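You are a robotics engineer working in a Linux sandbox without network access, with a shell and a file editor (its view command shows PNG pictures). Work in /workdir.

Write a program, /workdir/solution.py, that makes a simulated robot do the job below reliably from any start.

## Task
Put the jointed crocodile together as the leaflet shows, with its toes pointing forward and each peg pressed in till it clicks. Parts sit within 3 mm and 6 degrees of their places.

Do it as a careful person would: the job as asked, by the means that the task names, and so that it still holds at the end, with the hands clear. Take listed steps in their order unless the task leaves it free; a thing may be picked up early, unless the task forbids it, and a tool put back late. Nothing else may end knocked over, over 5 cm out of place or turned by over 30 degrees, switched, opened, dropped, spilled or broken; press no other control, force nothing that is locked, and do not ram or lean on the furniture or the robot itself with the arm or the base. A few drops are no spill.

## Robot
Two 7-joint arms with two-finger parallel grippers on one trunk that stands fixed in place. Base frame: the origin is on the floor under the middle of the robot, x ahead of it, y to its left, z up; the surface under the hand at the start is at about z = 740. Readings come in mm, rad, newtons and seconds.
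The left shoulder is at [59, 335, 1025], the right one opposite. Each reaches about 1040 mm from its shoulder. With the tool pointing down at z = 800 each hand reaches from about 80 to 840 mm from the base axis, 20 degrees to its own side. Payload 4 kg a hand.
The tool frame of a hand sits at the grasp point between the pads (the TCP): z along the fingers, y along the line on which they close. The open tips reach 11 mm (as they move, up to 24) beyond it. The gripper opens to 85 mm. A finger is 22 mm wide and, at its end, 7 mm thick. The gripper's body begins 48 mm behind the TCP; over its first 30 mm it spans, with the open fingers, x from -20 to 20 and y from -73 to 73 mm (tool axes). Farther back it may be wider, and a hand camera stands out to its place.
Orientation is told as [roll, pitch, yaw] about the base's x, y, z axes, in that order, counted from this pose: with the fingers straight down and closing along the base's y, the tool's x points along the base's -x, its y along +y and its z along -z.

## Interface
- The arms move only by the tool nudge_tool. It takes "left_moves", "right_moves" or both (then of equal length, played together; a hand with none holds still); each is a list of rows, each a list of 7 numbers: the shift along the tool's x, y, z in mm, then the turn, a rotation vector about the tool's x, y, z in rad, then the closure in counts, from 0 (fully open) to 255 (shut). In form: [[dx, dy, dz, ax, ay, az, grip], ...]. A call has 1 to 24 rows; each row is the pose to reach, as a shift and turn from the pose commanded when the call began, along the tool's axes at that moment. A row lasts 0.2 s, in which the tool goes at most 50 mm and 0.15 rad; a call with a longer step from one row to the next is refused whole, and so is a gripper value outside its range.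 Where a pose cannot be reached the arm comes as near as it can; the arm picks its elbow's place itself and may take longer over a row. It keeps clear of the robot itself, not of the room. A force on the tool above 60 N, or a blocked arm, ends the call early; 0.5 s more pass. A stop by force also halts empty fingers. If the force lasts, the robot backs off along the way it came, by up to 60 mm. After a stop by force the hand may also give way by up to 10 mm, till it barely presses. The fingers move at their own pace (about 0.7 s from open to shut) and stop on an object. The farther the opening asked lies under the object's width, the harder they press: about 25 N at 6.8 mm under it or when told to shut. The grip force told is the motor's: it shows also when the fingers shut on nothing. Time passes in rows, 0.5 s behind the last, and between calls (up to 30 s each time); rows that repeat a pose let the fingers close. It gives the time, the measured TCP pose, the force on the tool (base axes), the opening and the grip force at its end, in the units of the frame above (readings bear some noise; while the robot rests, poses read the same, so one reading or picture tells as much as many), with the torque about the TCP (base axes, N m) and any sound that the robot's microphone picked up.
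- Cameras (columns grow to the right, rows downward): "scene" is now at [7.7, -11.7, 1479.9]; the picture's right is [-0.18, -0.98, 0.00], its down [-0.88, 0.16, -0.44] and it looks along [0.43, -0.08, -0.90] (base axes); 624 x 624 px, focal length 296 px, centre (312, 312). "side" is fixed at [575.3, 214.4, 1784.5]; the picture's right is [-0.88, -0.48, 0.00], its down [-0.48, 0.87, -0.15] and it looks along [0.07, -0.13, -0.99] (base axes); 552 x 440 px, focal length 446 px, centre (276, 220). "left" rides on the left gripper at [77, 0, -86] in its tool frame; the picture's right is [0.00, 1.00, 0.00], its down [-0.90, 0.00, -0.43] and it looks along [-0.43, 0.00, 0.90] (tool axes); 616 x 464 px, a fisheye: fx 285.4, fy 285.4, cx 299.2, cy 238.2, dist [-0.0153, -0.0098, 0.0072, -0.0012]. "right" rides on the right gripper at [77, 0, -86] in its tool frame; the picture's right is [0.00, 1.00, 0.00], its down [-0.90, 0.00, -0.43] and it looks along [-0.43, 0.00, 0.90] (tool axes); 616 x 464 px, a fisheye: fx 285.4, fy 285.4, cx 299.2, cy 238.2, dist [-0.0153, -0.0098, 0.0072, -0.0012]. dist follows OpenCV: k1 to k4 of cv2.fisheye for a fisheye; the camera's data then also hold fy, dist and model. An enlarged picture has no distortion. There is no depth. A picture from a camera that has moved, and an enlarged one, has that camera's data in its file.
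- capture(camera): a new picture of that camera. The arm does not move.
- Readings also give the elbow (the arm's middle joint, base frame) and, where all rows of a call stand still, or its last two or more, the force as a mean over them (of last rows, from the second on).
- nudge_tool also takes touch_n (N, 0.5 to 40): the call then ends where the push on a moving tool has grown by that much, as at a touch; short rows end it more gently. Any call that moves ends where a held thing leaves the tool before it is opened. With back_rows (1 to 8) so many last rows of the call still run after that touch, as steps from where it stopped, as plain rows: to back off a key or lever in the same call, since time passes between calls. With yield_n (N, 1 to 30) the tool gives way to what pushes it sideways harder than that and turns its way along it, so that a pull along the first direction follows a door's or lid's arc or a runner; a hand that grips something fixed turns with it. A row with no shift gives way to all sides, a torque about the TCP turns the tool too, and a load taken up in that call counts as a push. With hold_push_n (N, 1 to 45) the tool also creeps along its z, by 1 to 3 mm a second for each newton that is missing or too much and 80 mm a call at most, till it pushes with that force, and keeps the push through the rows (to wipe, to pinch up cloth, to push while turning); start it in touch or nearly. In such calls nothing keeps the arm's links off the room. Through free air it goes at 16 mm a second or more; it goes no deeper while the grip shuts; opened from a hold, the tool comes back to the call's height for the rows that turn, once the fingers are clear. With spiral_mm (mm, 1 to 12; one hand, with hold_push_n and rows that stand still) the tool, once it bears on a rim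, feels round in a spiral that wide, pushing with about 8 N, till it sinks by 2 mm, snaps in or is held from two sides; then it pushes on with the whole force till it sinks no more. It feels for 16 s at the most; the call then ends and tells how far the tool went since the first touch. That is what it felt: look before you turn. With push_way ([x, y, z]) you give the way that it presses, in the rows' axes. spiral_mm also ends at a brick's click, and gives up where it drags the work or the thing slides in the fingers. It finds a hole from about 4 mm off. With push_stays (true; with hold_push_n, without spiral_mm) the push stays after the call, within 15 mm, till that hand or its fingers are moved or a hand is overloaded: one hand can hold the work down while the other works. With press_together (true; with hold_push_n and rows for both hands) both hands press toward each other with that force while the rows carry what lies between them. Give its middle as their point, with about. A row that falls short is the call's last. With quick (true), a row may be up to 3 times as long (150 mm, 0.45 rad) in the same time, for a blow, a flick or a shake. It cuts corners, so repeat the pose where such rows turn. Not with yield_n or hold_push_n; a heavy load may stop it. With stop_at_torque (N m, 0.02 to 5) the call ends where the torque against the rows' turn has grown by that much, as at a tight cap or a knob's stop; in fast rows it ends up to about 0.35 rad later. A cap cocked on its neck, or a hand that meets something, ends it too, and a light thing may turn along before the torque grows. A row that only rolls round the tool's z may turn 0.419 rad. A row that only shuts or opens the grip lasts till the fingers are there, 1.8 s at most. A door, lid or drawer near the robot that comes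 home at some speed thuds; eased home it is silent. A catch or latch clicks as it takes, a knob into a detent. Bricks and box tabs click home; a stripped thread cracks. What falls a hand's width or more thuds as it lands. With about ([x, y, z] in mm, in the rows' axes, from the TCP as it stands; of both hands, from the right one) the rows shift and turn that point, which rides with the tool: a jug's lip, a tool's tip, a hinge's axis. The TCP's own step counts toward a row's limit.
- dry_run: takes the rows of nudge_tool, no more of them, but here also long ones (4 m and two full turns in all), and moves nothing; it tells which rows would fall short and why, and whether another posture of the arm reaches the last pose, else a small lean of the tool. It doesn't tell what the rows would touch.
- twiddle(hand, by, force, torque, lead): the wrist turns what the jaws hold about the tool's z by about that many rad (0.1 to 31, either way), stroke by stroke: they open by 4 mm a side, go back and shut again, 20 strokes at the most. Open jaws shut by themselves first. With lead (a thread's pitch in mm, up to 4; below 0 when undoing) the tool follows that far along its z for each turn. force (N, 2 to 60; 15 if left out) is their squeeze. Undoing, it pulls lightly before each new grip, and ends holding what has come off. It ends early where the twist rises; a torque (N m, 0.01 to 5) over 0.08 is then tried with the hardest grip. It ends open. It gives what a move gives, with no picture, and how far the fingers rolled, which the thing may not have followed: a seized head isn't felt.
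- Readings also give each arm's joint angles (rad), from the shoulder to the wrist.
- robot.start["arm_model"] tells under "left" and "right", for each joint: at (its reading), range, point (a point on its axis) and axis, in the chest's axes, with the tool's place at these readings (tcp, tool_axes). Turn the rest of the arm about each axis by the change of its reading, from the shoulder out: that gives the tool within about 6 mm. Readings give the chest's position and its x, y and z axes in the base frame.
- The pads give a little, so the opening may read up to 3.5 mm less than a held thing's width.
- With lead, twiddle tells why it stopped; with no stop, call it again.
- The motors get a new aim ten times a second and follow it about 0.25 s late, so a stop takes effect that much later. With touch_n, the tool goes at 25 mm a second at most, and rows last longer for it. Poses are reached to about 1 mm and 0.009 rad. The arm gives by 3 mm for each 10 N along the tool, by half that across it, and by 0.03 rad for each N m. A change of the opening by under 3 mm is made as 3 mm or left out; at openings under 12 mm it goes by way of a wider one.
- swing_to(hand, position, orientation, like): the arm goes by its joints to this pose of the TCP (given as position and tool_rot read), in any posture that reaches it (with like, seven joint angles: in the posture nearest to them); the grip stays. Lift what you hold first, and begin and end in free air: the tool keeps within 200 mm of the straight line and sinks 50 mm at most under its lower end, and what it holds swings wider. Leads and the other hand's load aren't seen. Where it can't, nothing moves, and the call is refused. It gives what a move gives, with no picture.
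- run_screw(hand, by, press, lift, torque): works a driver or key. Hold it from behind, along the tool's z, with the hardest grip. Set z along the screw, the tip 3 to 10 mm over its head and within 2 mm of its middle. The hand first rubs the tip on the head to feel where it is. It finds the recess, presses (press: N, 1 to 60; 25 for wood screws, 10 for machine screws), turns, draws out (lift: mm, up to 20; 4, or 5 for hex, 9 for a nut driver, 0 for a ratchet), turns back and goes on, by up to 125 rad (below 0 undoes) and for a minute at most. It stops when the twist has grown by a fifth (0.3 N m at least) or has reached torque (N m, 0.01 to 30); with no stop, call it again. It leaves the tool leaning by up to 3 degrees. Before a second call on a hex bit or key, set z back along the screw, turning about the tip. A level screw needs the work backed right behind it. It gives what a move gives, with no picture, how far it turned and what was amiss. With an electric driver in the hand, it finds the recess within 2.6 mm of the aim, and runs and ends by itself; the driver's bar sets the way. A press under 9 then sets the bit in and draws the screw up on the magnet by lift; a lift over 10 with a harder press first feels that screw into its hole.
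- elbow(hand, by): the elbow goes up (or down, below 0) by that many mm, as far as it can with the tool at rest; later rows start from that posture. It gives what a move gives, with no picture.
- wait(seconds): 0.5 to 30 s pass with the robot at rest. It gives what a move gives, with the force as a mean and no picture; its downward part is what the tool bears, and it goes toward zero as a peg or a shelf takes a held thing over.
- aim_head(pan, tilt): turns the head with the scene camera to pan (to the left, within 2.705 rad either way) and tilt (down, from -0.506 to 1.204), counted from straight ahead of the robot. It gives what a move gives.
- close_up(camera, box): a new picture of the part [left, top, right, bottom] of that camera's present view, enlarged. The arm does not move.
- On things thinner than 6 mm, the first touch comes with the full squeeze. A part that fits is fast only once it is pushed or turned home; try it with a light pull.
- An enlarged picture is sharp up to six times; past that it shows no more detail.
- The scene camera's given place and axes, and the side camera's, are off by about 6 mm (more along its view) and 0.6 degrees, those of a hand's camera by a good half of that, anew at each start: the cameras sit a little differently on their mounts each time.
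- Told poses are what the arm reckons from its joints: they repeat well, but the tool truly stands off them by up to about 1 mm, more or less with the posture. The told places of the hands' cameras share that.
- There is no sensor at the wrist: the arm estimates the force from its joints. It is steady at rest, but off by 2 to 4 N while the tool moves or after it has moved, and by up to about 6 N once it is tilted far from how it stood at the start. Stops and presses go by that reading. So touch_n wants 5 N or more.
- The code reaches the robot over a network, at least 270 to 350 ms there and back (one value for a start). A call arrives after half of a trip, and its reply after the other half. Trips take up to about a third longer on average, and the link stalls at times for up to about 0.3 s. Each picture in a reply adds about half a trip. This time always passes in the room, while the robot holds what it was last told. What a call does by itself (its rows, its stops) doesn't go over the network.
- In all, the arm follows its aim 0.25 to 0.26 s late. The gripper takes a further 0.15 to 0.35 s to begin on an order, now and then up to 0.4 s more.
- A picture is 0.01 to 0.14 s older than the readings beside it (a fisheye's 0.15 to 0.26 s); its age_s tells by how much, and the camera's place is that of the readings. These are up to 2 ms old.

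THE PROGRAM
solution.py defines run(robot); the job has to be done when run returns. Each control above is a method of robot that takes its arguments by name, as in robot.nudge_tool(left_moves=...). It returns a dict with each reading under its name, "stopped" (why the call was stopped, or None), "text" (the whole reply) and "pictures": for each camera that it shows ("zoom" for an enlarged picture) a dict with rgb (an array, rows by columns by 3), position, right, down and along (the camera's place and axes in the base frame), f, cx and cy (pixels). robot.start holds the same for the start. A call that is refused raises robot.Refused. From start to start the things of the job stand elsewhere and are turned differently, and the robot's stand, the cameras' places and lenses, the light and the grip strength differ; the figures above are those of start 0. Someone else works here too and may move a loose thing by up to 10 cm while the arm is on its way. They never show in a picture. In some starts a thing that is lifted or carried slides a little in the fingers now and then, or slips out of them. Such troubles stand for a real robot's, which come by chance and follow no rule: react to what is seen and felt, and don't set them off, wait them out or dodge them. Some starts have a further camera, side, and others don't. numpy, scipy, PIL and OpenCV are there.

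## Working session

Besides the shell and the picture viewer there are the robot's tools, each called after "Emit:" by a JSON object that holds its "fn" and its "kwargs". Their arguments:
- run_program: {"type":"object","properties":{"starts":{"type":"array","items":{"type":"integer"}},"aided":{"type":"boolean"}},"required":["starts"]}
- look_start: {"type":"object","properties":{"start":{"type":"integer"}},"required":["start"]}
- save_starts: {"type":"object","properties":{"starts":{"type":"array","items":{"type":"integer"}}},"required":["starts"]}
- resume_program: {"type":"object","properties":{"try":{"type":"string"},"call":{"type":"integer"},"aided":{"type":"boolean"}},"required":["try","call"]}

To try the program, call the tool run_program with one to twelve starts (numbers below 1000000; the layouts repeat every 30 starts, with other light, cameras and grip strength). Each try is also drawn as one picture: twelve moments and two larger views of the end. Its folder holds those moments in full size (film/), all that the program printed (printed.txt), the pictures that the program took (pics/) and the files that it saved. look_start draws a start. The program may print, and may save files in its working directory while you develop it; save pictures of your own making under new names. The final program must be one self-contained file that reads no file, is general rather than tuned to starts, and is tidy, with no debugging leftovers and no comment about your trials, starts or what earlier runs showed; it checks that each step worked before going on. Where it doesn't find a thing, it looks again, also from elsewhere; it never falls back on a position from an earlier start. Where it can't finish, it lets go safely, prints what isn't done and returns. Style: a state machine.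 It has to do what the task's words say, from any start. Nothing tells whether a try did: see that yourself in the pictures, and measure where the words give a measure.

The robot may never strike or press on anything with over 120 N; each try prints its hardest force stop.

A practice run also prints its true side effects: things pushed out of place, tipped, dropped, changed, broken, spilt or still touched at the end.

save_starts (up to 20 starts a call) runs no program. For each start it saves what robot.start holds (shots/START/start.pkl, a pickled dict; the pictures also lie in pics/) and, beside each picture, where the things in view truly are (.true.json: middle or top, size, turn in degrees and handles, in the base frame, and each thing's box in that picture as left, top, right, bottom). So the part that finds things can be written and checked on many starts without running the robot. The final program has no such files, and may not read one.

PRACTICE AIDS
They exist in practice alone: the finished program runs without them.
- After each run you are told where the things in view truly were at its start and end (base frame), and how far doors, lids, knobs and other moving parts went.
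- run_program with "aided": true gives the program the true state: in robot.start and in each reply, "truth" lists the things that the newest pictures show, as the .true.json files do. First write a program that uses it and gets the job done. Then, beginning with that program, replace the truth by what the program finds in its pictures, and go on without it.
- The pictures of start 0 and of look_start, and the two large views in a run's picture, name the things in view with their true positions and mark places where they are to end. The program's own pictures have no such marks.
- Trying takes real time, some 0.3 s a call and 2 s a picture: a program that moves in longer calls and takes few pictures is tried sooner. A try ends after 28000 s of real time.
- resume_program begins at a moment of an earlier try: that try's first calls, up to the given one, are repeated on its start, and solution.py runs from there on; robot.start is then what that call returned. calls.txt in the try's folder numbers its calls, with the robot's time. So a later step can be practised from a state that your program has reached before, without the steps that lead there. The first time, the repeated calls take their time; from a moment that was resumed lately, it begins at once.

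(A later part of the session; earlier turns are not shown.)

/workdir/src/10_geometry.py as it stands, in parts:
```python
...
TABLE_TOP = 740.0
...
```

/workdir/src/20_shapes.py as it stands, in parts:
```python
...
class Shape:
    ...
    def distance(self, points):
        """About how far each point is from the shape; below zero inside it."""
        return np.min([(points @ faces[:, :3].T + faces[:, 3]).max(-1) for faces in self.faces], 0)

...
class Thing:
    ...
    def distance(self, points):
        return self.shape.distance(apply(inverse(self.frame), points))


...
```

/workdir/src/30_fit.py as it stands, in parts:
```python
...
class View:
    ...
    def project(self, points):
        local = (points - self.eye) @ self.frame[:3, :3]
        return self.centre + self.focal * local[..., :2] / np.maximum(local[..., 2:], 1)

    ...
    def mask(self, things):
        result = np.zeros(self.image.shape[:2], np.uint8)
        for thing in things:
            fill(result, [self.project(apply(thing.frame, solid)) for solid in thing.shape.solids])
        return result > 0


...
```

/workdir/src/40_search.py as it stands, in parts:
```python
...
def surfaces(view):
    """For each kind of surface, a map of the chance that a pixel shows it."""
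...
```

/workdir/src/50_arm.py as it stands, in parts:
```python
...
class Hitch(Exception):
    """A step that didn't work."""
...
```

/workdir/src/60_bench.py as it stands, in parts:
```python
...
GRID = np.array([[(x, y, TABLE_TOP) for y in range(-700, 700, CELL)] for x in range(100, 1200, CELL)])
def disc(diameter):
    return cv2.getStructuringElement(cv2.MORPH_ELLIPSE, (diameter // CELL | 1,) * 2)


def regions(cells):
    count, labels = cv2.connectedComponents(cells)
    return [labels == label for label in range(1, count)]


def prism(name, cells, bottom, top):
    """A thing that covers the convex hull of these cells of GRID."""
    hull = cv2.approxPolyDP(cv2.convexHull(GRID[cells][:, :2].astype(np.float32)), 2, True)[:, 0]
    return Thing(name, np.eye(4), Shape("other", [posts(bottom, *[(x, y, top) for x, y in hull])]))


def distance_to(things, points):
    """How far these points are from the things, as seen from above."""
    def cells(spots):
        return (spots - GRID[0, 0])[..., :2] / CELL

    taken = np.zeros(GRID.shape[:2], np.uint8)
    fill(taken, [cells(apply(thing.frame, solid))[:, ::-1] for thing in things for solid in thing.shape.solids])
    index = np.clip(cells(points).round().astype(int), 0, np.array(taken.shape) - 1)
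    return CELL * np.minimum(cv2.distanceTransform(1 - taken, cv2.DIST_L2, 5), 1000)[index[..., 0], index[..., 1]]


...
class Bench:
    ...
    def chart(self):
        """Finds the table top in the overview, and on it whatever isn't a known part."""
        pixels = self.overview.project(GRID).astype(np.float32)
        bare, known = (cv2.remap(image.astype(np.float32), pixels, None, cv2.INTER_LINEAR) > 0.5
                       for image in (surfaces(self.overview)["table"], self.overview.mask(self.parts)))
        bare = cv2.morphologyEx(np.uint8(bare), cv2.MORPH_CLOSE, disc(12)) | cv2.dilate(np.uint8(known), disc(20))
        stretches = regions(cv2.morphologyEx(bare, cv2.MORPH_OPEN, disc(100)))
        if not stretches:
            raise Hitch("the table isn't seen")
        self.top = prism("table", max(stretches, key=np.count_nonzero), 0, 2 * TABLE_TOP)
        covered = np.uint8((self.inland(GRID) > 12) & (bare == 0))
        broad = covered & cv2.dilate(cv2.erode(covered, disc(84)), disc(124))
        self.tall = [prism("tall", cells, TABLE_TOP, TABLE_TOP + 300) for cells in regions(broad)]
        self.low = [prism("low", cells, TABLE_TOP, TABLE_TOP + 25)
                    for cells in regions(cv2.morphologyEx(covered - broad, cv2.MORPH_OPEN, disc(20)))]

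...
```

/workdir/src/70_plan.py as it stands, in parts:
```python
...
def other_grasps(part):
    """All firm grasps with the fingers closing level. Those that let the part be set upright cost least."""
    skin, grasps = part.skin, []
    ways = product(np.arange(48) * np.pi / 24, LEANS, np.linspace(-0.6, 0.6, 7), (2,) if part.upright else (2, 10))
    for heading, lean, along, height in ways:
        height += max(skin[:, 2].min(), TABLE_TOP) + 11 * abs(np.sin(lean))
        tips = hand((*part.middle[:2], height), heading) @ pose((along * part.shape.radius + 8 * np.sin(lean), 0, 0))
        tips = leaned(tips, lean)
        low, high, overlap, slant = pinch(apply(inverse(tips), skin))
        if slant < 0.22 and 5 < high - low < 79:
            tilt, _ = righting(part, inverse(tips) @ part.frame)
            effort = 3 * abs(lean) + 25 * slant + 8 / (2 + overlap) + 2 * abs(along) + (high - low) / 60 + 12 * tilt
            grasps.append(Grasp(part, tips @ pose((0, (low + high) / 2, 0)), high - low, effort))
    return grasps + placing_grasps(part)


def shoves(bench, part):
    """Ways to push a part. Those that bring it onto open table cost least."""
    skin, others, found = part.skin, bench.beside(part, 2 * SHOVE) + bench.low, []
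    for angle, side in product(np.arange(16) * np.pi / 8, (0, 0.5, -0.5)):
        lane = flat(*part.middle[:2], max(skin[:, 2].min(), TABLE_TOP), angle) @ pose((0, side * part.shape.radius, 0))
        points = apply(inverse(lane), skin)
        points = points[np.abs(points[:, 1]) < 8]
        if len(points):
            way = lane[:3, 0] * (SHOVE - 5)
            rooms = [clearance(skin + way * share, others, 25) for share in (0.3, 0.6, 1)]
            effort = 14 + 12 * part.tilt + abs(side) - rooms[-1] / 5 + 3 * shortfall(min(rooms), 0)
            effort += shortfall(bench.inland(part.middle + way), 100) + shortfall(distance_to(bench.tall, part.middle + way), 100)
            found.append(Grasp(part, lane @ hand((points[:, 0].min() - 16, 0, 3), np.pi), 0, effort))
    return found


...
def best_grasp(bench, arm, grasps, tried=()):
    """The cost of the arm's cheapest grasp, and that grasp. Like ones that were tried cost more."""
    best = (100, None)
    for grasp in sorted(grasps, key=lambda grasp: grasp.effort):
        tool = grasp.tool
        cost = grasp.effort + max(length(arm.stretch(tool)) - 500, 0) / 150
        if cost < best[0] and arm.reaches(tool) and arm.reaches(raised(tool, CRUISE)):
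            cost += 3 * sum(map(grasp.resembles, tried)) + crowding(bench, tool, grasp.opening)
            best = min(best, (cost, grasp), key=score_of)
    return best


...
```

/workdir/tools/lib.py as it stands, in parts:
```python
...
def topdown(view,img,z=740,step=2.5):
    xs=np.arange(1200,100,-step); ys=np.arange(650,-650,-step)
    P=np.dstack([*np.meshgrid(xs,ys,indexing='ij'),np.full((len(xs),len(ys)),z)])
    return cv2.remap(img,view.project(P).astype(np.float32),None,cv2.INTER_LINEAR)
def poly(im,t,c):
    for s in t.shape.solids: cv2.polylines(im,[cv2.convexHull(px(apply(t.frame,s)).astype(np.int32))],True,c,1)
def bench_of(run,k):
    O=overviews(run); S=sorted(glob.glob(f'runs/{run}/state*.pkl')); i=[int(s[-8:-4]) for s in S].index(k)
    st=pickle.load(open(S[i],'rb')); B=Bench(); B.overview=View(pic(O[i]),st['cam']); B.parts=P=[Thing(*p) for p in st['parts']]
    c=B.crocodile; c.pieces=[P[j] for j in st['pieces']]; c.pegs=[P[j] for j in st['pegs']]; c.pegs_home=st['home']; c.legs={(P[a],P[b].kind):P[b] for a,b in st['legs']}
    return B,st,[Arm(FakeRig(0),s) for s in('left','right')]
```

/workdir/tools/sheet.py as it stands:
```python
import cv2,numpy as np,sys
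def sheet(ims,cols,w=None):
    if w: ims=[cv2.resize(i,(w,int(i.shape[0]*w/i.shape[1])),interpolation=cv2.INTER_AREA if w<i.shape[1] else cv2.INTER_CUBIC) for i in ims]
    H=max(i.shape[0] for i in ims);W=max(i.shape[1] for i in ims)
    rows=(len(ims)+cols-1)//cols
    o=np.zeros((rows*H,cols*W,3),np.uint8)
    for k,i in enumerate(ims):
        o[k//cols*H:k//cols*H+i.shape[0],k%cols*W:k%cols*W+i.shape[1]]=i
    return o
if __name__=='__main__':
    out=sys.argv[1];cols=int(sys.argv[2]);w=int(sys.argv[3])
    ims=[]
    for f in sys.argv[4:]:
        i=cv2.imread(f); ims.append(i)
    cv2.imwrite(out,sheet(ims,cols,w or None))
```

```bash
cd /workdir; cat src/90_job.py; cat tools/t17.py tools/lib.py tools/build.sh tools/lg.sh tools/log.py tools/dev.py
```

```text
# ---------------------------------------------------------------------------
# The job as a state machine
# ---------------------------------------------------------------------------

State = Enum("State", "SURVEY CALIBRATE PLAN EXAMINE MAKE_ROOM FETCH PICK PLACE_HEAD JOIN PIN PRESS ADD_LEG INSPECT "
                      "STRAIGHTEN RECOVER FINISH GIVE_UP END")
MOST_HITCHES = 10
MOST_STEPS = 150


class Job:
    """Each state is a method of its name that gives the next state. A Hitch leads to RECOVER,
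    and too many hitches or steps without progress lead to GIVE_UP."""

    def __init__(self, robot):
        self.rig = Rig(robot)
        self.bench = Bench()
        self.crocodile = self.bench.crocodile
        self.crew = Crew(self.rig, self.bench)
        self.camera = self.site = self.arm = None
        self.calibrated = self.inspected = False
        self.wanted, self.tried = [], []
        self.progress = self.hitches = self.steps = self.straightenings = 0

    @property
    def reserved(self):
        return [] if self.site is None else [Thing("site", self.site, SITE)]

    def run(self):
        state = State.SURVEY
        while state is not State.END:
            if self.hitches >= MOST_HITCHES or self.steps >= MOST_STEPS:
                state = State.GIVE_UP
            self.steps += 1
            try:
                state = getattr(self, state.name.lower())()
            except Hitch as hitch:
                print(f"{state.name}: {hitch}")
                if isinstance(hitch, Slip):
                    self.bench.last_lost = hitch.part.middle
                self.hitches += 1
                state = State.RECOVER

    def survey(self):
        """Checks in an overview that the parts are still in their places, and charts what else is there."""
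        bench, crocodile = self.bench, self.crocodile
        self.crew.park(*self.crew.arms)
        self.camera = self.camera or SceneCamera(self.rig)
        bench.overview = self.camera.look((600, 0, TABLE_TOP), 560)
        for part in bench.loose():
            if not bench.in_place(part):
                bench.forget(part)
        if crocodile.pieces and not bench.in_place(crocodile.pieces[0]):
            bench.follow(self.camera.look(crocodile.pieces[0].middle, 185))
        crocodile.update()
        if not (self.calibrated and bench.missing()):
            bench.chart()
        return State.PLAN if self.calibrated else State.CALIBRATE

    def calibrate(self):
        """Finds the parts, sets the hands' cameras right on them, and then the scene camera by the hands'."""
        bench = self.bench
        for spot in bench.tiles():
            if bench.missing():
                bench.collect(self.camera.look(spot, 185), spot)
        bench.chart()
        if len(bench.parts) < 4:
            raise Hitch("too few parts are seen")
        for arm in self.crew.arms:
            if not arm.calibrated:
                self.crew.touch_table(arm)
                self.crew.calibrate(arm)
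        believed, measured = [], []
        for part in sorted(bench.parts, key=lambda part: part.middle[1]):
            before = part.middle
            if part.kind != "peg" and (arm := self.crew.hover(before, 110)) and self.crew.sees(arm, part, 0.6):
                believed.append(before)
                measured.append(part)
        if len(measured) < 3:
            raise Hitch("the hands' cameras saw too few parts")
        old, self.camera.frame = self.camera.frame, true_camera(self.camera.frame, believed, [part.middle for part in measured])
        for part in bench.parts:
            if part not in measured:
                eye, point = self.camera.frame[:3, 3], apply(self.camera.frame @ inverse(old), part.middle)
                spot = eye + (point - eye) * (part.middle[2] - eye[2]) / (point[2] - eye[2])
                part.frame = pose(spot - part.middle) @ part.frame
        self.calibrated = True
        return State.SURVEY

    def plan(self):
        """Chooses the next step, in the leaflet's order."""
        bench, crocodile = self.bench, self.crocodile
        if len(crocodile.parts) + crocodile.pegs_home > self.progress:
            self.progress = len(crocodile.parts) + crocodile.pegs_home
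            self.hitches, self.steps, self.tried = 0, 0, []
        if bench.missing():
            return State.EXAMINE
        if crocodile.pegs:
            self.site = crocodile.axis()
        elif self.site is None:
            self.site = best_site(bench, self.crew.arms)
        if len(crocodile.pegs) > crocodile.pegs_home:
            return State.PRESS
        inspection_due = crocodile.pegs_home == KIT["peg"] and len(crocodile.legs) in (0, 4) and not self.inspected
        wanted = [part for part in bench.loose() if part.kind in crocodile.next_kinds() and not inspection_due]
        in_the_way = bench.loose_on(Thing("zone", self.site, ZONES[len(crocodile.pieces) - crocodile.awaits_peg]))
        at_hand = [part for part in in_the_way + bench.loose_on(*self.reserved) if part in wanted][:1]
        in_the_way = [part for part in in_the_way if part not in at_hand]
        self.wanted = in_the_way or at_hand or wanted
        if in_the_way:
            return State.MAKE_ROOM
        if inspection_due:
            return State.INSPECT
        return State.PICK if wanted else State.FINISH

    def examine(self):
        """Looks for the missing parts with the head and with the hands: where the last one was lost, then all over."""
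        bench, crew, examined = self.bench, self.crew, []
        if "peg" in bench.missing() and self.crocodile.awaits_peg and self.peg_in_hole():
            return State.PLAN
        for spots, from_hand in product(([bench.last_lost * LEVEL + TABLE_TOP * UP], bench.tiles()), (False, True)):
            for centre in spots:
                if not from_hand:
                    crew.park(*crew.arms)
                    view = self.camera.look(centre, 185)
                elif arm := crew.hover(centre, 170):
                    view = arm.look(centre, 170)
                else:
                    continue
                for spot, kinds in bench.suspects(view, centre):
                    kinds = [kind for kind in kinds if kind in bench.missing()]
                    if kinds and distance_to(bench.tall, spot) > 0 and all(length(spot - old) > 20 for old in examined):
                        examined.append(spot)
                        crew.identify(spot, kinds)
                    if not bench.missing():
                        bench.chart()
                        return State.PLAN
        raise Hitch(f"the {' and the '.join(bench.missing())} can't be found")

    def peg_in_hole(self):
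        """Looks whether a lost peg stands in the hole that awaits one, and counts it in if so."""
        piece = self.crocodile.pieces[-1]
        peg = Thing("peg", raised(pinned(piece), 8))
        arm = length(self.bench.last_lost - peg.middle) < 60 and self.crew.hover(peg.middle, 90)
        if not arm or not self.crew.sees(arm, piece):
            return False
        peg.frame = raised(pinned(piece), 8)
        if refine([arm.look(peg.middle, 35)], peg, self.bench.beside(peg), LOOSE_FIT)[0] < 0.6:
            return False
        self.bench.parts.append(peg)
        self.crocodile.pegs.append(peg)
        return True

    def choose(self, grasps_of, most, surcharge=lambda arm, part: 0):
        """The easiest grasp on a wanted part, unless it costs more than this. Notes the arm for it."""
        choices = []
        for part in self.wanted:
            grasps = grasps_of(part)
            for arm in self.crew.arms:
                cost, grasp = best_grasp(self.bench, arm, grasps, self.tried)
                if cost < most:
                    choices.append((cost + surcharge(arm, part), arm, grasp))
        if not choices:
            return None
        _, self.arm, grasp = min(choices, key=score_of)
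        self.tried.append(grasp)
        return grasp

    def relocate(self, reserved):
        """Brings a wanted part to a free spot, or pushes it where it can't be taken."""
        bench, crew = self.bench, self.crew
        grasp = self.choose(lambda part: other_grasps(part) + shoves(bench, part), 80,
                            lambda arm, part: spot_costs(bench, arm, part, reserved).min())
        if not grasp:
            bench.forget(self.wanted[0])
            raise Hitch(f"the {self.wanted[0].kind} can't be reached")
        if not grasp.width:
            crew.shove(self.arm, grasp)
            return State.SURVEY
        was_upright = grasp.part.upright
        crew.pick(self.arm, grasp)
        if crew.set_down(self.arm, free_spot(bench, self.arm, reserved)) and not was_upright:
            bench.forget(grasp.part)
        self.tried = []
        return State.SURVEY

    def make_room(self):
        return self.relocate(self.reserved)

    def fetch(self):
        """Lays a part that is far off, hemmed in or not upright where it can be taken in the proper way."""
        return self.relocate([])

    def pick(self):
        grasp = self.choose(placing_grasps, 7)
        if not grasp:
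            return State.FETCH
        self.crew.pick(self.arm, grasp)
        if grasp.part.kind in LEGS:
            return State.ADD_LEG
        return {"head": State.PLACE_HEAD, "peg": State.PIN}.get(grasp.part.kind, State.JOIN)

    def place_head(self):
        head = self.arm.load
        if not (self.crew.set_down(self.arm, self.arm.placing(self.site)) and near(head.frame, self.site, 8, 3)):
            raise Hitch("the head isn't at its place")
        self.crocodile.pieces.append(head)
        return State.SURVEY

    def join(self):
        piece = self.arm.load
        self.crew.join(self.arm, self.crocodile.pieces[-1], yaw_of(self.site))
        self.crocodile.pieces.append(piece)
        return State.SURVEY

    def pin(self):
        peg = self.arm.load
        self.arm = self.crew.hand_over(self.arm)
        self.crew.insert(self.arm, *self.crocodile.pieces[-2:])
        self.crocodile.pegs.append(peg)
        return State.PLAN

    def press(self):
        peg, piece = self.crocodile.pegs[-1], self.crocodile.pieces[-1]
        arm = self.crew.hover(piece.frame[:3, 3], 95)
        if not arm:
            raise Hitch(f"the peg in the {piece.kind} can't be reached")
        self.crew.locate(arm, piece)
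        if not self.crew.press(arm, peg, piece):
            raise Hitch(f"the peg in the {piece.kind} didn't click")
        self.crocodile.pegs_home += 1
        self.rig.clicked = False
        return State.SURVEY

    def add_leg(self):
        leg = self.arm.load
        piece = next(piece for piece, kind in self.crocodile.empty_sockets() if kind == leg.kind)
        self.inspected = False
        self.crew.add_leg(self.arm, piece)
        if not seated(leg, piece):
            raise Hitch(f"the {leg.kind} doesn't sit right in its socket")
        self.crocodile.legs[piece, leg.kind] = leg
        return State.SURVEY

    def inspect(self):
        """Measures the whole crocodile from one place. A leg that sits askew counts as loose again."""
        crocodile, middles = self.crocodile, np.array([piece.middle for piece in self.crocodile.pieces])
        arm = min(self.crew.arms, key=lambda arm: arm.span(middles).max())
        self.arm = self.crew.hover(middles.mean(0), 130, [arm], [yaw_of(self.site) + turn for turn in (1.57, -1.57)])
        if not self.arm:
            raise Hitch("the crocodile can't be reached")
        self.crew.locate(arm, *crocodile.pieces)
        crocodile.update()
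        if crocodile.bend() > 4 or crocodile.sway() > 1.6 + 0.1 * self.straightenings:
            return State.STRAIGHTEN
        for (piece, _), leg in list(crocodile.legs.items()):
            if self.crew.sees(arm, leg) and not seated(leg, piece):
                crocodile.detach(leg)
        self.inspected, self.straightenings = True, 0
        return State.SURVEY

    def straighten(self):
        """Brings the handles that stray too far, or else the worst one, onto the crocodile's axis."""
        self.straightenings += 1
        line, handles = self.crocodile.axis(), self.crocodile.handles()
        faults = [abs(apply(inverse(line), handle)[1]) / leeway for handle, _, leeway in handles]
        for (handle, width, _), fault in zip(handles, faults):
            if fault >= min(1, max(faults)):
                self.crew.centre(self.arm, line, handle, width)
        return State.INSPECT

    def recover(self):
        """Frees the hands, and starts afresh from a survey."""
        self.crew.clear(self.reserved)
        return State.SURVEY

    def finish(self):
        print("The crocodile is put together.")
        return State.END

    def give_up(self):
        for _ in range(3):
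            with suppress(Hitch):
                self.crew.clear(self.reserved)
        left = KIT - Counter(part.kind for part in self.crocodile.parts)
        undone = [f"{count} x {kind} to fit" for kind, count in left.items()]
        undone += ["a peg to press home"] * (len(self.crocodile.pegs) > self.crocodile.pegs_home)
        print("Not done:", ", ".join(undone + ["the crocodile to straighten and check"]))
        return State.END


def run(robot):
    Job(robot).run()
exec(open('/workdir/tools/lib.py').read())
ims=[]
for run in sys.argv[1:]:
    ks=[int(s[-8:-4]) for s in sorted(glob.glob(f'runs/{run}/state*'))]
    B,st,arms=bench_of(run,ks[1]); B.chart(); site=best_site(B,arms)
    v=B.overview; im=topdown(v,(255*(v.image/255)**.7).astype(np.uint8)[...,::-1].copy())
    poly(im,B.top,(0,255,0)); poly(im,Thing('s',site,SITE),(255,255,0))
    for t in B.low: poly(im,t,(0,255,255))
    for t in B.tall: poly(im,t,(0,0,255))
    cv2.circle(im,tuple(px(meeting_point(B)).astype(int)),4,(255,0,255),2)
    cv2.putText(im,run[4:],(5,20),0,.7,(0,255,255),2); ims.append(im[60:,40:-40])
cv2.imwrite('view/a.png',sheet(ims,5,380))
B,st,arms=bench_of('026_start3',83); h=Thing('head',flat(518.89,24.75,740,np.radians(129.73))); B.parts.append(h); B.chart()
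t=time.time()
for G in (other_grasps(h),shoves(B,h)):
    c,g=best_grasp(B,arms[0],G); print(round(c,1),round(g.width),show(inverse(h.frame)@g.tool@DOWN),time.time()-t)
import sys,glob,json,pickle,time,os
sys.path.insert(0,'/workdir/tools')
from sheet import sheet
for f in sorted(glob.glob('/workdir/src/*.py'))+['/workdir/tools/dev.py']: exec(compile(open(f).read(),f,'exec'))
STARTS=(0,2,5,7,11,14,18,19,23,27)
def survey_of(n): return pickle.load(open(f'/workdir/runs/018_start{n}/survey.pkl','rb'))
def truth_of(n):
    seen=[]
    for f in sorted(glob.glob(f'/workdir/shots/{n%30}/pics/*.true.json')):
        for t in json.load(open(f))['things']:
            if not any(t['name']==s['name'] and t['centre']==s['centre'] for s in seen): seen.append(t)
    return true_things(seen)
def draw(view,things,name='',gamma=1):
    im=(255*(view.image/255)**gamma).astype(np.uint8)[...,::-1].copy()
    for t in things:
        pts,_,_=outline(view,t,[o for o in things if o is not t])
        for u in view.project(apply(t.frame,pts)): cv2.circle(im,tuple((u*16).round().astype(int)),12,(255,255,0),-1,cv2.LINE_AA,4)
    cv2.putText(im,name,(5,20),0,.6,(0,255,255),2); return im
from PIL import Image
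def pic(path):
    d=json.load(open(path[:-4]+'.json')); d=d.get('camera',d) if isinstance(d.get('camera'),dict) else d
    d['rgb']=np.array(Image.open(path).convert('RGB')); return d
def view_of(path,fix=np.eye(4)):
    p=pic(path); return View(p,camera_of(p)@fix)
def overviews(run):
    fs=sorted(glob.glob(f'/workdir/runs/{run}/pics/*_zoom.json'),key=lambda f:int(os.path.basename(f).split('_')[0]))
    js=[(f,json.load(open(f))) for f in fs]; js=[(f,j) for f,j in js if j['position'][2]>1400]
    return [f[:-5]+'.png' for f,j in js if abs(j['f']-js[0][1]['f'])<25]
def load_study(f):
    vs,kinds,others,spot=pickle.load(open(f,'rb')); V=[]
    for im,F,fo,c,bl in vs: V.append(View(dict(rgb=im,f=fo,cx=c[0]+.5,cy=c[1]+.5),F,[Thing('gripper',b[0],gripper(85)) for b in bl]))
    return V,kinds,[Thing(*o) for o in others],spot
class FakeRig:
    def __init__(s,n): s.readings=pickle.load(open(f'shots/{n}/start.pkl','rb'))
def px(p): p=np.asarray(p); return np.stack([(650-p[...,1])/2.5,(1200-p[...,0])/2.5],-1)
def topdown(view,img,z=740,step=2.5):
    xs=np.arange(1200,100,-step); ys=np.arange(650,-650,-step)
    P=np.dstack([*np.meshgrid(xs,ys,indexing='ij'),np.full((len(xs),len(ys)),z)])
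    return cv2.remap(img,view.project(P).astype(np.float32),None,cv2.INTER_LINEAR)
def poly(im,t,c):
    for s in t.shape.solids: cv2.polylines(im,[cv2.convexHull(px(apply(t.frame,s)).astype(np.int32))],True,c,1)
def bench_of(run,k):
    O=overviews(run); S=sorted(glob.glob(f'runs/{run}/state*.pkl')); i=[int(s[-8:-4]) for s in S].index(k)
    st=pickle.load(open(S[i],'rb')); B=Bench(); B.overview=View(pic(O[i]),st['cam']); B.parts=P=[Thing(*p) for p in st['parts']]
    c=B.crocodile; c.pieces=[P[j] for j in st['pieces']]; c.pegs=[P[j] for j in st['pegs']]; c.pegs_home=st['home']; c.legs={(P[a],P[b].kind):P[b] for a,b in st['legs']}
    return B,st,[Arm(FakeRig(0),s) for s in('left','right')]
#!/bin/bash
# build.sh [tail.py ...]: sources (+ dev tails) -> solution.py
cd /workdir
cat src/*.py "$@" > solution.py
python3 -m py_compile solution.py && wc -l solution.py
#!/bin/bash
# lg.sh RUN [first_call last_call]: condensed log
grep -v -E "measure.*True|forget.*True" /workdir/runs/$1/log.txt | sed -E 's/array//g; s/ +/ /g; s/\(real [0-9]+\)//; s/^\[ ?([0-9]+) +[0-9]+\]/\1/; s/-0\.([] ])/0\1/g; s/\.([] ,])/\1/g' | awk -v a=${2:-0} -v b=${3:-99999} '$1>=a && $1<=b' | cut -c1-${W:-170}
# ---- dev logging (not part of the final program)
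import time as _time, traceback as _tb
_L=open('log.txt','w',buffering=1); _S={'n':0,'t0':_time.time(),'view':None,'job':None,'truth':{}}
def log(*a): print(f"[{_S['n']:4d} {float(_S['job'].rig.readings['t']) if _S['job'] else 0:6.0f}]",*a,file=_L)
def _wrap(cls,name,after=None,before=None):
    f=getattr(cls,name)
    def g(self,*a,**k):
        c=before(self,*a,**k) if before else None
        r=f(self,*a,**k)
        if after: after(self,r,c,*a,**k)
        return r
    setattr(cls,name,g)
def _do(self,r,c,control,**k):
    _S['n']+=1
    h=[l for l in r['text'].split('\n') if l.startswith('heard') or 'out of reach' in l]
    st=r.get('stopped')
    if h or (st and 'as much as was asked' not in st): log('   !',control,(st or '')[:90],[x[:120] for x in h])
    if control=='swing_to': log('   swing_to',k['hand'])
    if 'truth' in r: _S['truth']=r['truth']
_wrap(Rig,'do',_do)
def _look(self,r,c,*a): _S['view']=r
_wrap(Arm,'look',_look); _wrap(SceneCamera,'look',_look)
def snap(name,v=None,more=()):
    v=v or _S['view']; j=_S['job']
    if v is not None:
        overlay(v,[p for p in j.bench.parts+list(more) if v.holds(v.project(p.middle),-150)],f"{_S['n']} {name}"); log('   picture',_n[0])
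_refine=refine
def refine(views,thing,others,slack,reaches=(4,2,.8)):
    s,f=_refine(views,thing,others,slack,reaches); _S['support']=s; _S.setdefault('all',[]).append((round(float(s),2),f)); return s,f
def _m0(self,v,p,**k): _S['all']=[]; return p.frame
def _meas(self,r,c,view,part,**k):
    d=show(inverse(c)@part.frame); s=[x for x,_ in _S['all']]; log(f"   measure {part.kind} {r} s={s} d={d[[0,1,5]]}")
    if max(s)<.62: snap('measure '+part.kind,view)
_wrap(Bench,'measure',_meas,_m0)
_check_load=Crew.check_load
def _cl(self,arm,view):
    c=arm.load.frame
    try: _check_load(self,arm,view)
    finally:
        log(f"   load {arm.load.kind} s={_S['support']:.2f} d={show(inverse(c)@arm.load.frame)}")
        if _S['support']<.65: snap('load',view,[arm.load])
Crew.check_load=_cl
_wrap(Arm,'feel',lambda s,r,c,way,force=6: log(f"   feel {s.side} {np.round(way,1)} {force}N left {r:.1f}",*( ['load z',round(s.load.frame[2,3]-740,1)] if s.load else [])))
def _sh(s,r,c,step): _S.setdefault('push',[]).append((s.frame[:3,3].copy(),s.reading('contact_force')))
_wrap(Arm,'shift',_sh)
def _p0(s,most): _S['push']=[]; return s.frame[:3,3],s.reading('contact_force'),s.rig.clicked
def _p1(s,r,c,most):
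    home=TABLE_TOP+LUG_TOP+PEG_HEAD+tip_reach(0); P=_S['push'][:-1]
    log(f"   push pre={c[2]} from {c[0][2]-home:.1f} to {r-home:.1f} F={[int((f-c[1])[2]) for _,f in P]} stray={max(length((p-c[0])[:2]) for p,_ in P):.1f} clicked={s.rig.clicked}")
_wrap(Arm,'push',_p1,_p0)
_wrap(Arm,'squeeze',lambda s,r,c,w: log(f"   squeeze {w:.0f} -> {s.gap}"))
_wrap(Crew,'approach',None,lambda s,arm,g: log(f"  pick {arm.side} {g.part.kind} w {g.width:.0f} lean {np.degrees(np.arcsin(g.tool[2,0])):.0f} effort {g.effort:.1f} at {show(g.part.frame)} stretch {length(arm.stretch(g.tool)):.0f} crowd {crowding(s.bench,g.tool,g.opening):.1f}"))
_wrap(Crew,'set_down',None,lambda s,arm,tool: log(f"  set_down at {show(tool@arm.grip)} lean {np.degrees(np.arcsin(tool[2,0])):.0f}"))
_wrap(Crew,'centre',None,lambda s,arm,line,h,w: log(f"  centre off {apply(inverse(line),h)[1]:.1f}"))
_wrap(Crew,'touch_table',lambda s,r,c,arm: log('  table',arm.side,round(arm.height_error,2)))
_wrap(Bench,'forget',lambda s,r,c,p: _S.get('state') not in('pick',) and log('  forget',p.kind,p.middle.round(),p not in s.parts))
_study=study
def study(views,kinds,others,spot):
    _S['all']=[]; t=_time.time(); s,p=_study(views,kinds,others,spot)
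    log(f"  study {kinds} at {spot.round()} views {len(views)} -> {s:.2f}",p and (p.kind,show(p.frame),'upright' if p.upright else 'ODD'),[(x,int(np.degrees(f.tilt))) for x,f in _S['all']],f"{_time.time()-t:.0f}s")
    pickle.dump(([(v.image.astype(np.uint8),v.frame,v.focal,v.centre,[(b.frame,) for b in v.blockers]) for v in views],kinds,[(o.kind,o.frame) for o in others],spot),open(f"study{_S['n']:04d}.pkl",'wb'))
    if p is None or not p.upright or s<.7:
        for v in views[:2]: snap(f'study {s:.2f}',v,[p] if p else [])
    return s,p
_hand_eye=hand_eye
def hand_eye(s,t):
    f,d=_hand_eye(s,t); log('  hand_eye',t.kind,len(s),show(f),round(d,2)); return f,d
_true_camera=true_camera
def true_camera(c,b,t):
    f=_true_camera(c,b,t); r=length(np.cross(unit(apply(inverse(c),b)),apply(inverse(f),t))); log('  scene fix',show(inverse(c)@f),r.round(1)); return f
def report(job):
    c=job.crocodile; b=c.pieces; st=np.cumsum([0,0,56,56,50])
    if len(b)>1: log('  body',[show(inverse(b[0].frame@pose((x,0,0)))@p.frame)[[0,1,5]].round(1).tolist() for x,p in zip(st[1:],b[1:])],'legs',[show(inverse(socket(*k))@l.frame)[[0,1,5]].round(1).tolist() for k,l in c.legs.items()],f'bend {c.bend():.1f} sway {c.sway():.1f}')
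def _state(name):
    f=getattr(Job,name)
    def g(self):
        _S['job']=self; _S['state']=name
        if name!='plan': log(name.upper(),f"(real {_time.time()-_S['t0']:.0f})")
        try: r=f(self)
        except Hitch as h: log('HITCH',h); snap('hitch'); raise
        except Exception: log(_tb.format_exc()); raise
        if name in('inspect',): report(self)
        if name=='calibrate': log('  missing',dict(self.bench.missing()))
        if name=='survey':
            P=self.bench.parts; c=self.crocodile; ix=lambda l:[P.index(p) for p in l]
            pickle.dump(dict(parts=[(p.kind,p.frame) for p in P],site=self.site,pieces=ix(c.pieces),pegs=ix(c.pegs),legs=[(P.index(k[0]),P.index(l)) for k,l in c.legs.items()],home=c.pegs_home,cam=self.camera.frame,mounts=[a.mount for a in self.crew.arms],errors=[a.height_error for a in self.crew.arms],lost=self.bench.last_lost),open(f"state{_S['n']:04d}.pkl",'wb'))
        return r
    setattr(Job,name,g)
for _s in State:
    if _s is not State.END: _state(_s.name.lower())
# ---- dev helpers
import pickle
np.set_printoptions(precision=2,suppress=True,linewidth=200)
KINDS={'crocodile head':'head','chest piece':'chest','hip piece':'hip','upper tail piece':'upper tail','tail tip':'tail tip','right leg':'right leg','left leg':'left leg','hinge peg':'peg'}
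def true_things(truth):
    out=[]
    for t in truth:
        k=KINDS.get(t['name'])
        if not k: continue
        if k=='peg': F=flat(*t['centre'][:2],740,np.radians(t['yaw']+180))@pose(-SHAPES[k].middle*[1,1,0])
        else:
            F=flat(*t['centre'][:2],740,np.radians(t['yaw']))@pose(-SHAPES[k].middle*[1,1,0])
        out.append(Thing(k,F))
    return out
_n=[0]
def overlay(view,things,name=''):
    im=view.image.astype(np.uint8)[...,::-1].copy()
    for t in things:
        pts,_,_=outline(view,t,[o for o in things if o is not t])
        for u in view.project(apply(t.frame,pts)): cv2.circle(im,tuple((u*16).round().astype(int)),14,(255,255,0),-1,cv2.LINE_AA,4)
    cv2.putText(im,name,(5,20),0,.6,(0,255,255),2)
    _n[0]+=1; cv2.imwrite(f'ov{_n[0]:03d}.jpg',im); return im
def show(F): return np.r_[F[:3,3],np.degrees(turn_of(F))].round(2)
```

```bash
cd /workdir; cat > tools/t18.py <<'E'
exec(open('/workdir/tools/lib.py').read())
ims=[]
for run in sys.argv[1:]:
    ks=[int(s[-8:-4]) for s in sorted(glob.glob(f'runs/{run}/state*'))]
    B,st,arms=bench_of(run,ks[1])
    v=B.overview; im=topdown(v,(255*(v.image/255)**.7).astype(np.uint8)[...,::-1].copy())
    pixels = v.project(GRID).astype(np.float32)
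    bare, known = (cv2.remap(image.astype(np.float32), pixels, None, cv2.INTER_LINEAR) > 0.5
                   for image in (surfaces(v)["table"], v.mask(B.parts)))
    bare = cv2.morphologyEx(np.uint8(bare), cv2.MORPH_CLOSE, disc(12)) | cv2.dilate(np.uint8(known), disc(20))
    b=cv2.resize(bare[::-1,::-1],None,fx=1.6,fy=1.6,interpolation=cv2.INTER_NEAREST)[:440,20:540]
    im[b>0]=im[b>0]*.7+np.array([0,60,0])
    for d,c in ((48,(255,0,255)),(72,(0,255,255)),(100,(0,0,255))):
        poly(im,prism("table", max(regions(cv2.morphologyEx(bare, cv2.MORPH_OPEN, disc(d))), key=np.count_nonzero), 0, 2 * TABLE_TOP),c)
    cv2.putText(im,run[4:],(5,80),0,.7,(0,255,255),2); ims.append(im[60:])
cv2.imwrite('view/a.png',sheet(ims,4,480))
E
python3 tools/t18.py 026_start{1,3,4,6,8,9} 025_start{11,14,19,27}; ls runs
```

```text
002_start1
004_start25
005_start25
006_start25
007_start25
008_start25
009_start25
010_start25
011_start25
012_start0
013_start25
014_start25
015_start25
016_start25
017_start25
018_start0
018_start11
018_start14
018_start18
018_start19
018_start2
018_start23
018_start27
018_start5
018_start7
019_start25
020_start0
020_start11
020_start14
020_start18
020_start19
020_start2
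020_start27
020_start5
021_start5
022_start5
023_start5
024_start11
024_start14
025_start11
025_start14
025_start19
025_start27
026_start1
026_start3
026_start4
026_start6
026_start8
026_start9
```

View /workdir/view/a.png

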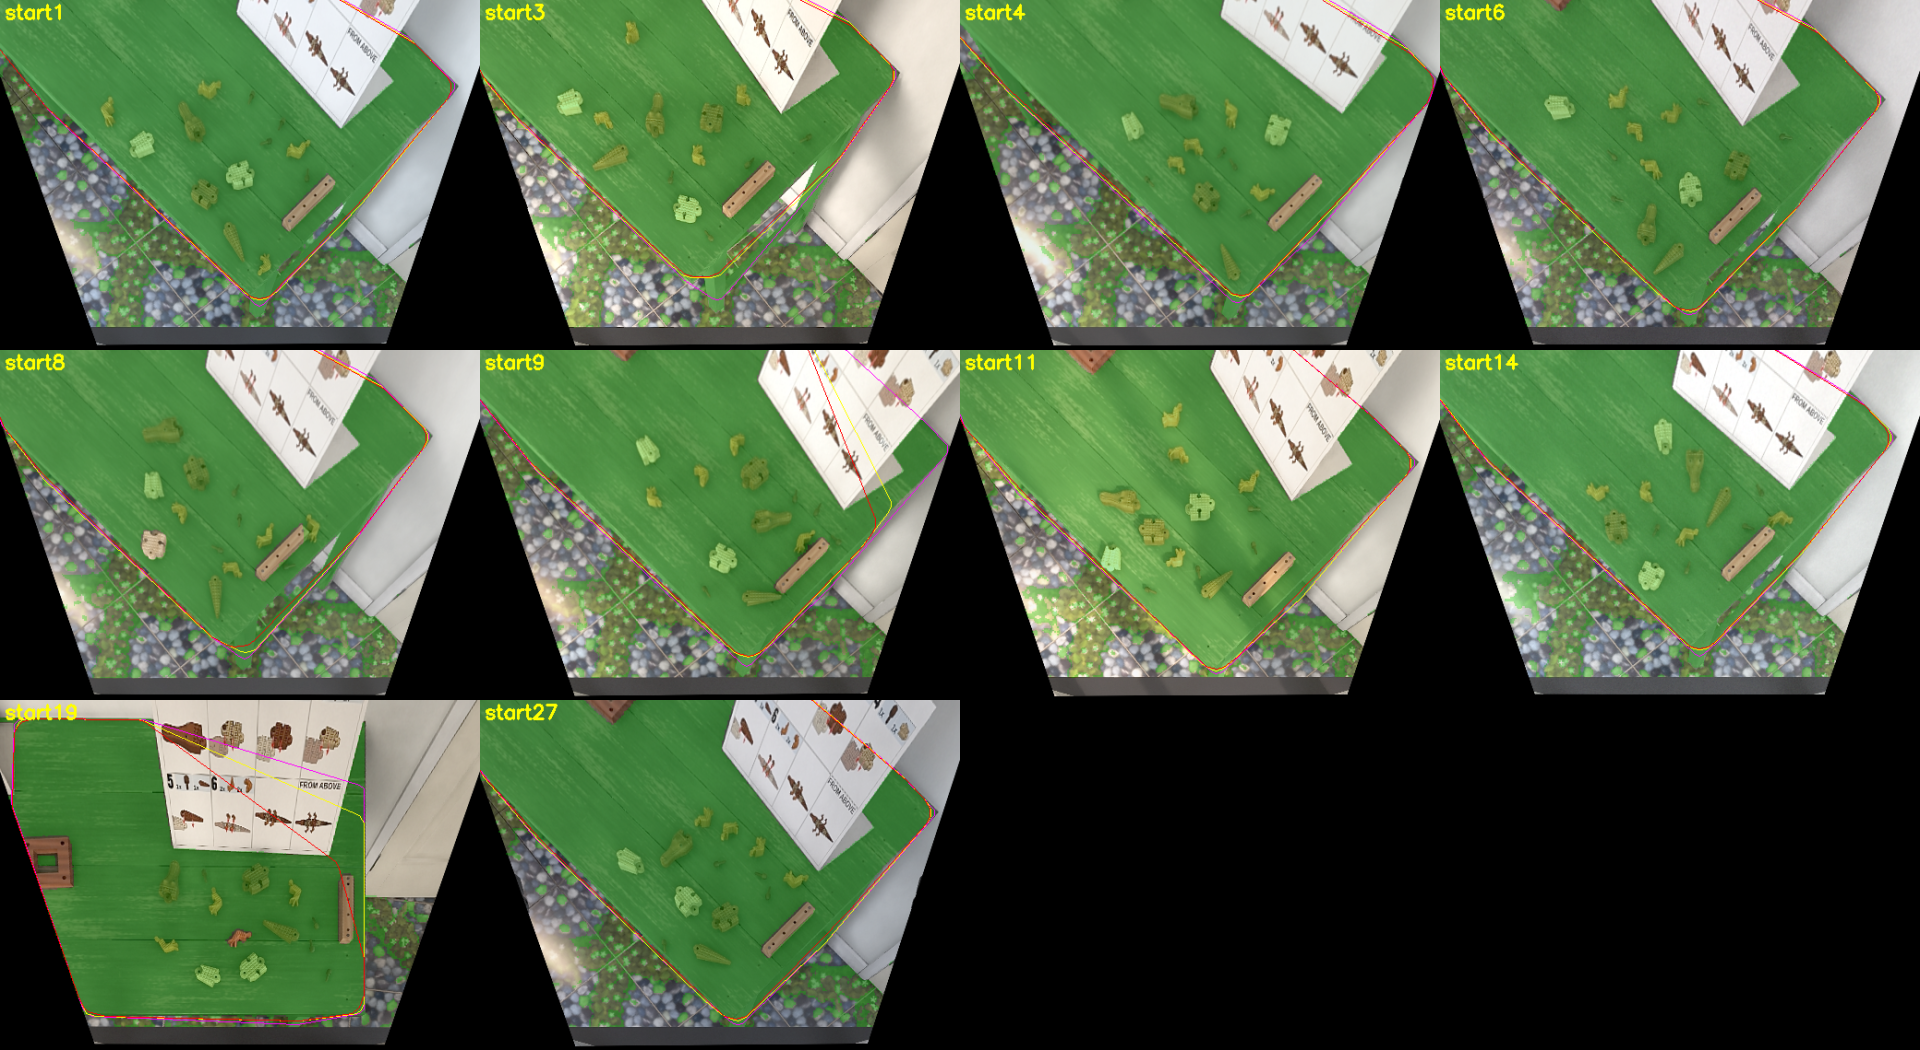

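```bash
cd /workdir; python3 - <<'E'
import re
p='src/60_bench.py'; s=open(p).read()
old=s[s.index('        stretches = regions(cv2.morphologyEx(bare'):s.index('        broad = covered &')]
new='''        self.top, widest = (table_top(bare, width) for width in (72, 48))
        covered = np.uint8((widest.distance(GRID) < -12) & (bare == 0))
'''
s=s.replace(old,new)
s=s.replace('''def distance_to(things, points):''','''def table_top(bare, width):
    """A column over the largest stretch of these bare cells of GRID, less its strips narrower than this."""
    stretches = regions(cv2.morphologyEx(bare, cv2.MORPH_OPEN, disc(width)))
    if not stretches:
        raise Hitch("the table isn't seen")
    return prism("table", max(stretches, key=np.count_nonzero), 0, 2 * TABLE_TOP)


def distance_to(things, points):''')
open(p,'w').write(s)
E
python3 tools/t17.py 026_start{1,3,4,6,8,9} 025_start{11,14,19,27}; tools/lg.sh 026_start3 66 175 | grep -E "pick|HITCH|squeeze|set_down|study|!" | cut -c1-150
```

```text
5.2 50 [ -8.31 -12.16  25.12 -16.38   8.48 124.42] 0.4800078868865967
13.5 0 [12.38 28.95 27.08  0.    0.   27.77] 0.4941859245300293
71 pick left head w 46 lean -0 effort 0.0 at [687.57 175.69 740.03 0 0 173.73] stretch 665 crowd 0.0
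77 squeeze 46 -> 46.0
79 set_down at [524 -32 740 0 0 105] lean 0
80 ! nudge_tool stopped in row 12 (left hand): the held thing left the tool; the commanded pose is now the []
80 HITCH the head has slipped out of the fingers
90 study ['head'] at [541 -4 750] views 3 -> 0.76 ('head', ([518.89, 24.75, 740 , 0 , 0 , 129.73]), 'upright') [(0.55, 175), (0.73, 0), (0.49, 136), (
90 pick left head w 50 lean 15 effort 4.6 at [518.89 24.75 740 0 0 129.73] stretch 597 crowd 0.0
97 HITCH the left hand shut to 35 mm, not to 50
109 study ['head'] at [537 -17 750] views 3 -> 0.86 ('head', ([521.22, 14.39, 740 , 0 , 0 , 115.17]), 'upright') [(0.69, 175), (0.62, 173), (0.54, 42)
109 pick left head w 50 lean 15 effort 5.0 at [521.22 14.39 740 0 0 115.17] stretch 578 crowd 0.9
118 squeeze 50 -> 46.8
120 ! nudge_tool stopped in row 4 (left hand): the held thing left the tool; the commanded pose is now the []
120 HITCH the head has slipped out of the fingers
130 study ['head'] at [543 -26 750] views 3 -> 0.82 ('head', ([518.81, 0.95, 740 , 0 , 0 , 129.63]), 'upright') [(0.75, 174), (0.88, 0), (0.48, 161), 
130 pick left head w 50 lean 15 effort 4.6 at [518.81 0.95 740 0 0 129.63] stretch 613 crowd 0.0
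140 HITCH the left hand shut to 35 mm, not to 50
152 study ['head'] at [541 -36 750] views 3 -> 0.74 ('head', ([519.78, -9.98, 740 , 0 , 0 , 123.56]), 'upright') [(0.45, 127), (0.58, 174), (0.74, 3),
152 pick left head w 50 lean 15 effort 4.7 at [519.78 -9.98 740 0 0 123.56] stretch 575 crowd 1.0
161 squeeze 50 -> 48.1
163 ! nudge_tool stopped in row 4 (left hand): the held thing left the tool; the commanded pose is now the []
163 HITCH the head has slipped out of the fingers
173 study ['peg'] at [614 -65 750] views 3 -> 0.72 ('peg', ([617.37, -63.4 , 740 , 0 , 0 , 123.39]), 'upright') [(0.73, 0), (0.62, 61), (0.73, 0), (0.
```

```bash
cd /workdir; sed -i 's|+ 2 \* abs(along) + (high - low) / 60|+ 9 * along ** 2 + (high - low) / 60|; s|effort = 14 + 12 \* part.tilt|effort = 12 + 12 * part.tilt|; s|cost += 3 \* sum(map(grasp.resembles|cost += 4 * sum(map(grasp.resembles|' src/70_plan.py; cat tools/t15.py; python3 tools/t15.py | cut -c1-220 | head -40;  python3 tools/t17.py 026_start{1,3,4,6,8,9} 025_start{11,14,19,27}
```

```text
exec(open('/workdir/tools/lib.py').read())
for k in SHAPES:
    if k=='left leg': continue
    p=lying(k,(500,0),0); G=other_grasps(p)[:-1]; by={}
    for g in sorted(G,key=lambda g:g.effort):
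        lean=round(np.degrees(np.arcsin(g.tool[2,0]))); by.setdefault(lean,[]).append(g)
    print(k,len(G))
    for lean in (0,30,50):
        out=[];seen=[]
        for g in by.get(lean,[]):
            h=round(np.degrees(heading_of(g.tool)))%180
            if all(min(abs(h-x),180-abs(h-x))>20 for x in seen): seen.append(h); out.append(f'h{h} w{g.width:.0f} e{g.effort:.1f}')
        print('   ',lean,' | '.join(out[:5]))
head 428
    0 h0 w46 e2.4 | h22 w52 e9.3 | h158 w51 e10.6
    30 h0 w46 e4.3 | h150 w53 e5.7 | h22 w52 e9.6 | h60 w60 e11.9 | h120 w60 e12.0
    50 h0 w46 e4.4 | h150 w53 e6.0 | h30 w53 e8.1 | h127 w49 e15.5
chest 1236
    0 h0 w56 e1.4 | h112 w69 e4.7 | h68 w69 e4.7 | h90 w78 e5.4 | h45 w71 e5.6
    30 h0 w56 e2.9 | h90 w78 e4.9 | h68 w69 e6.7 | h112 w69 e6.7 | h45 w71 e6.8
    50 h0 w56 e3.9 | h90 w78 e5.7 | h128 w71 e7.8 | h52 w71 e7.8 | h30 w68 e9.8
hip 1163
    0 h0 w56 e3.3 | h68 w70 e4.7 | h112 w70 e4.7 | h45 w73 e5.3 | h135 w73 e5.3
    30 h0 w56 e3.7 | h90 w78 e4.9 | h68 w70 e5.3 | h112 w70 e5.3 | h135 w73 e6.8
    50 h0 w56 e4.8 | h112 w70 e5.5 | h68 w70 e5.5 | h90 w78 e5.7 | h45 w73 e7.9
upper tail 922
    0 h112 w62 e5.1 | h0 w43 e5.1 | h90 w72 e5.3 | h68 w62 e6.7 | h45 w61 e6.7
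    30 h0 w47 e4.7 | h90 w72 e4.8 | h68 w62 e5.8 | h112 w62 e5.8 | h45 w61 e8.3
    50 h90 w72 e5.6 | h0 w47 e5.6 | h112 w62 e7.1 | h68 w62 e7.1 | h135 w61 e9.4
tail tip 324
    0 h0 w34 e5.5
    30 h7 w20 e3.7 | h158 w36 e8.9 | h135 w35 e9.4 | h45 w35 e9.4 | h68 w34 e13.6
    50 h0 w20 e4.2 | h135 w35 e10.4 | h45 w35 e10.4 | h22 w36 e11.6 | h158 w36 e11.6
right leg 956
    0 h68 w39 e2.2 | h135 w25 e4.2 | h7 w63 e5.7 | h38 w47 e8.5 | h112 w28 e8.8
    30 h68 w39 e3.3 | h15 w59 e6.0 | h142 w41 e6.2 | h90 w37 e7.7 | h172 w61 e8.9
    50 h68 w39 e4.3 | h90 w37 e7.1 | h142 w25 e7.5 | h8 w63 e7.7 | h120 w24 e8.8
peg 728
    0 h0 w13 e1.3 | h90 w35 e2.4 | h112 w33 e9.7 | h68 w33 e9.8 | h30 w16 e12.1
    30 h0 w13 e3.0 | h90 w35 e4.0 | h158 w16 e10.3 | h112 w33 e10.4 | h68 w33 e10.6
    50 h0 w13 e4.4 | h90 w35 e4.9 | h22 w16 e7.9 | h158 w16 e7.9 | h68 w33 e10.9
6.7 53 [-11.26  -3.29  25.17   8.44  29.2  -31.48] 0.5049517154693604
11.5 0 [12.38 28.95 27.08  0.    0.   27.77] 0.5197346210479736
```

```bash
cd /workdir
tools/build.sh tools/dev.py tools/log.py
```

```text
2198 solution.py
```

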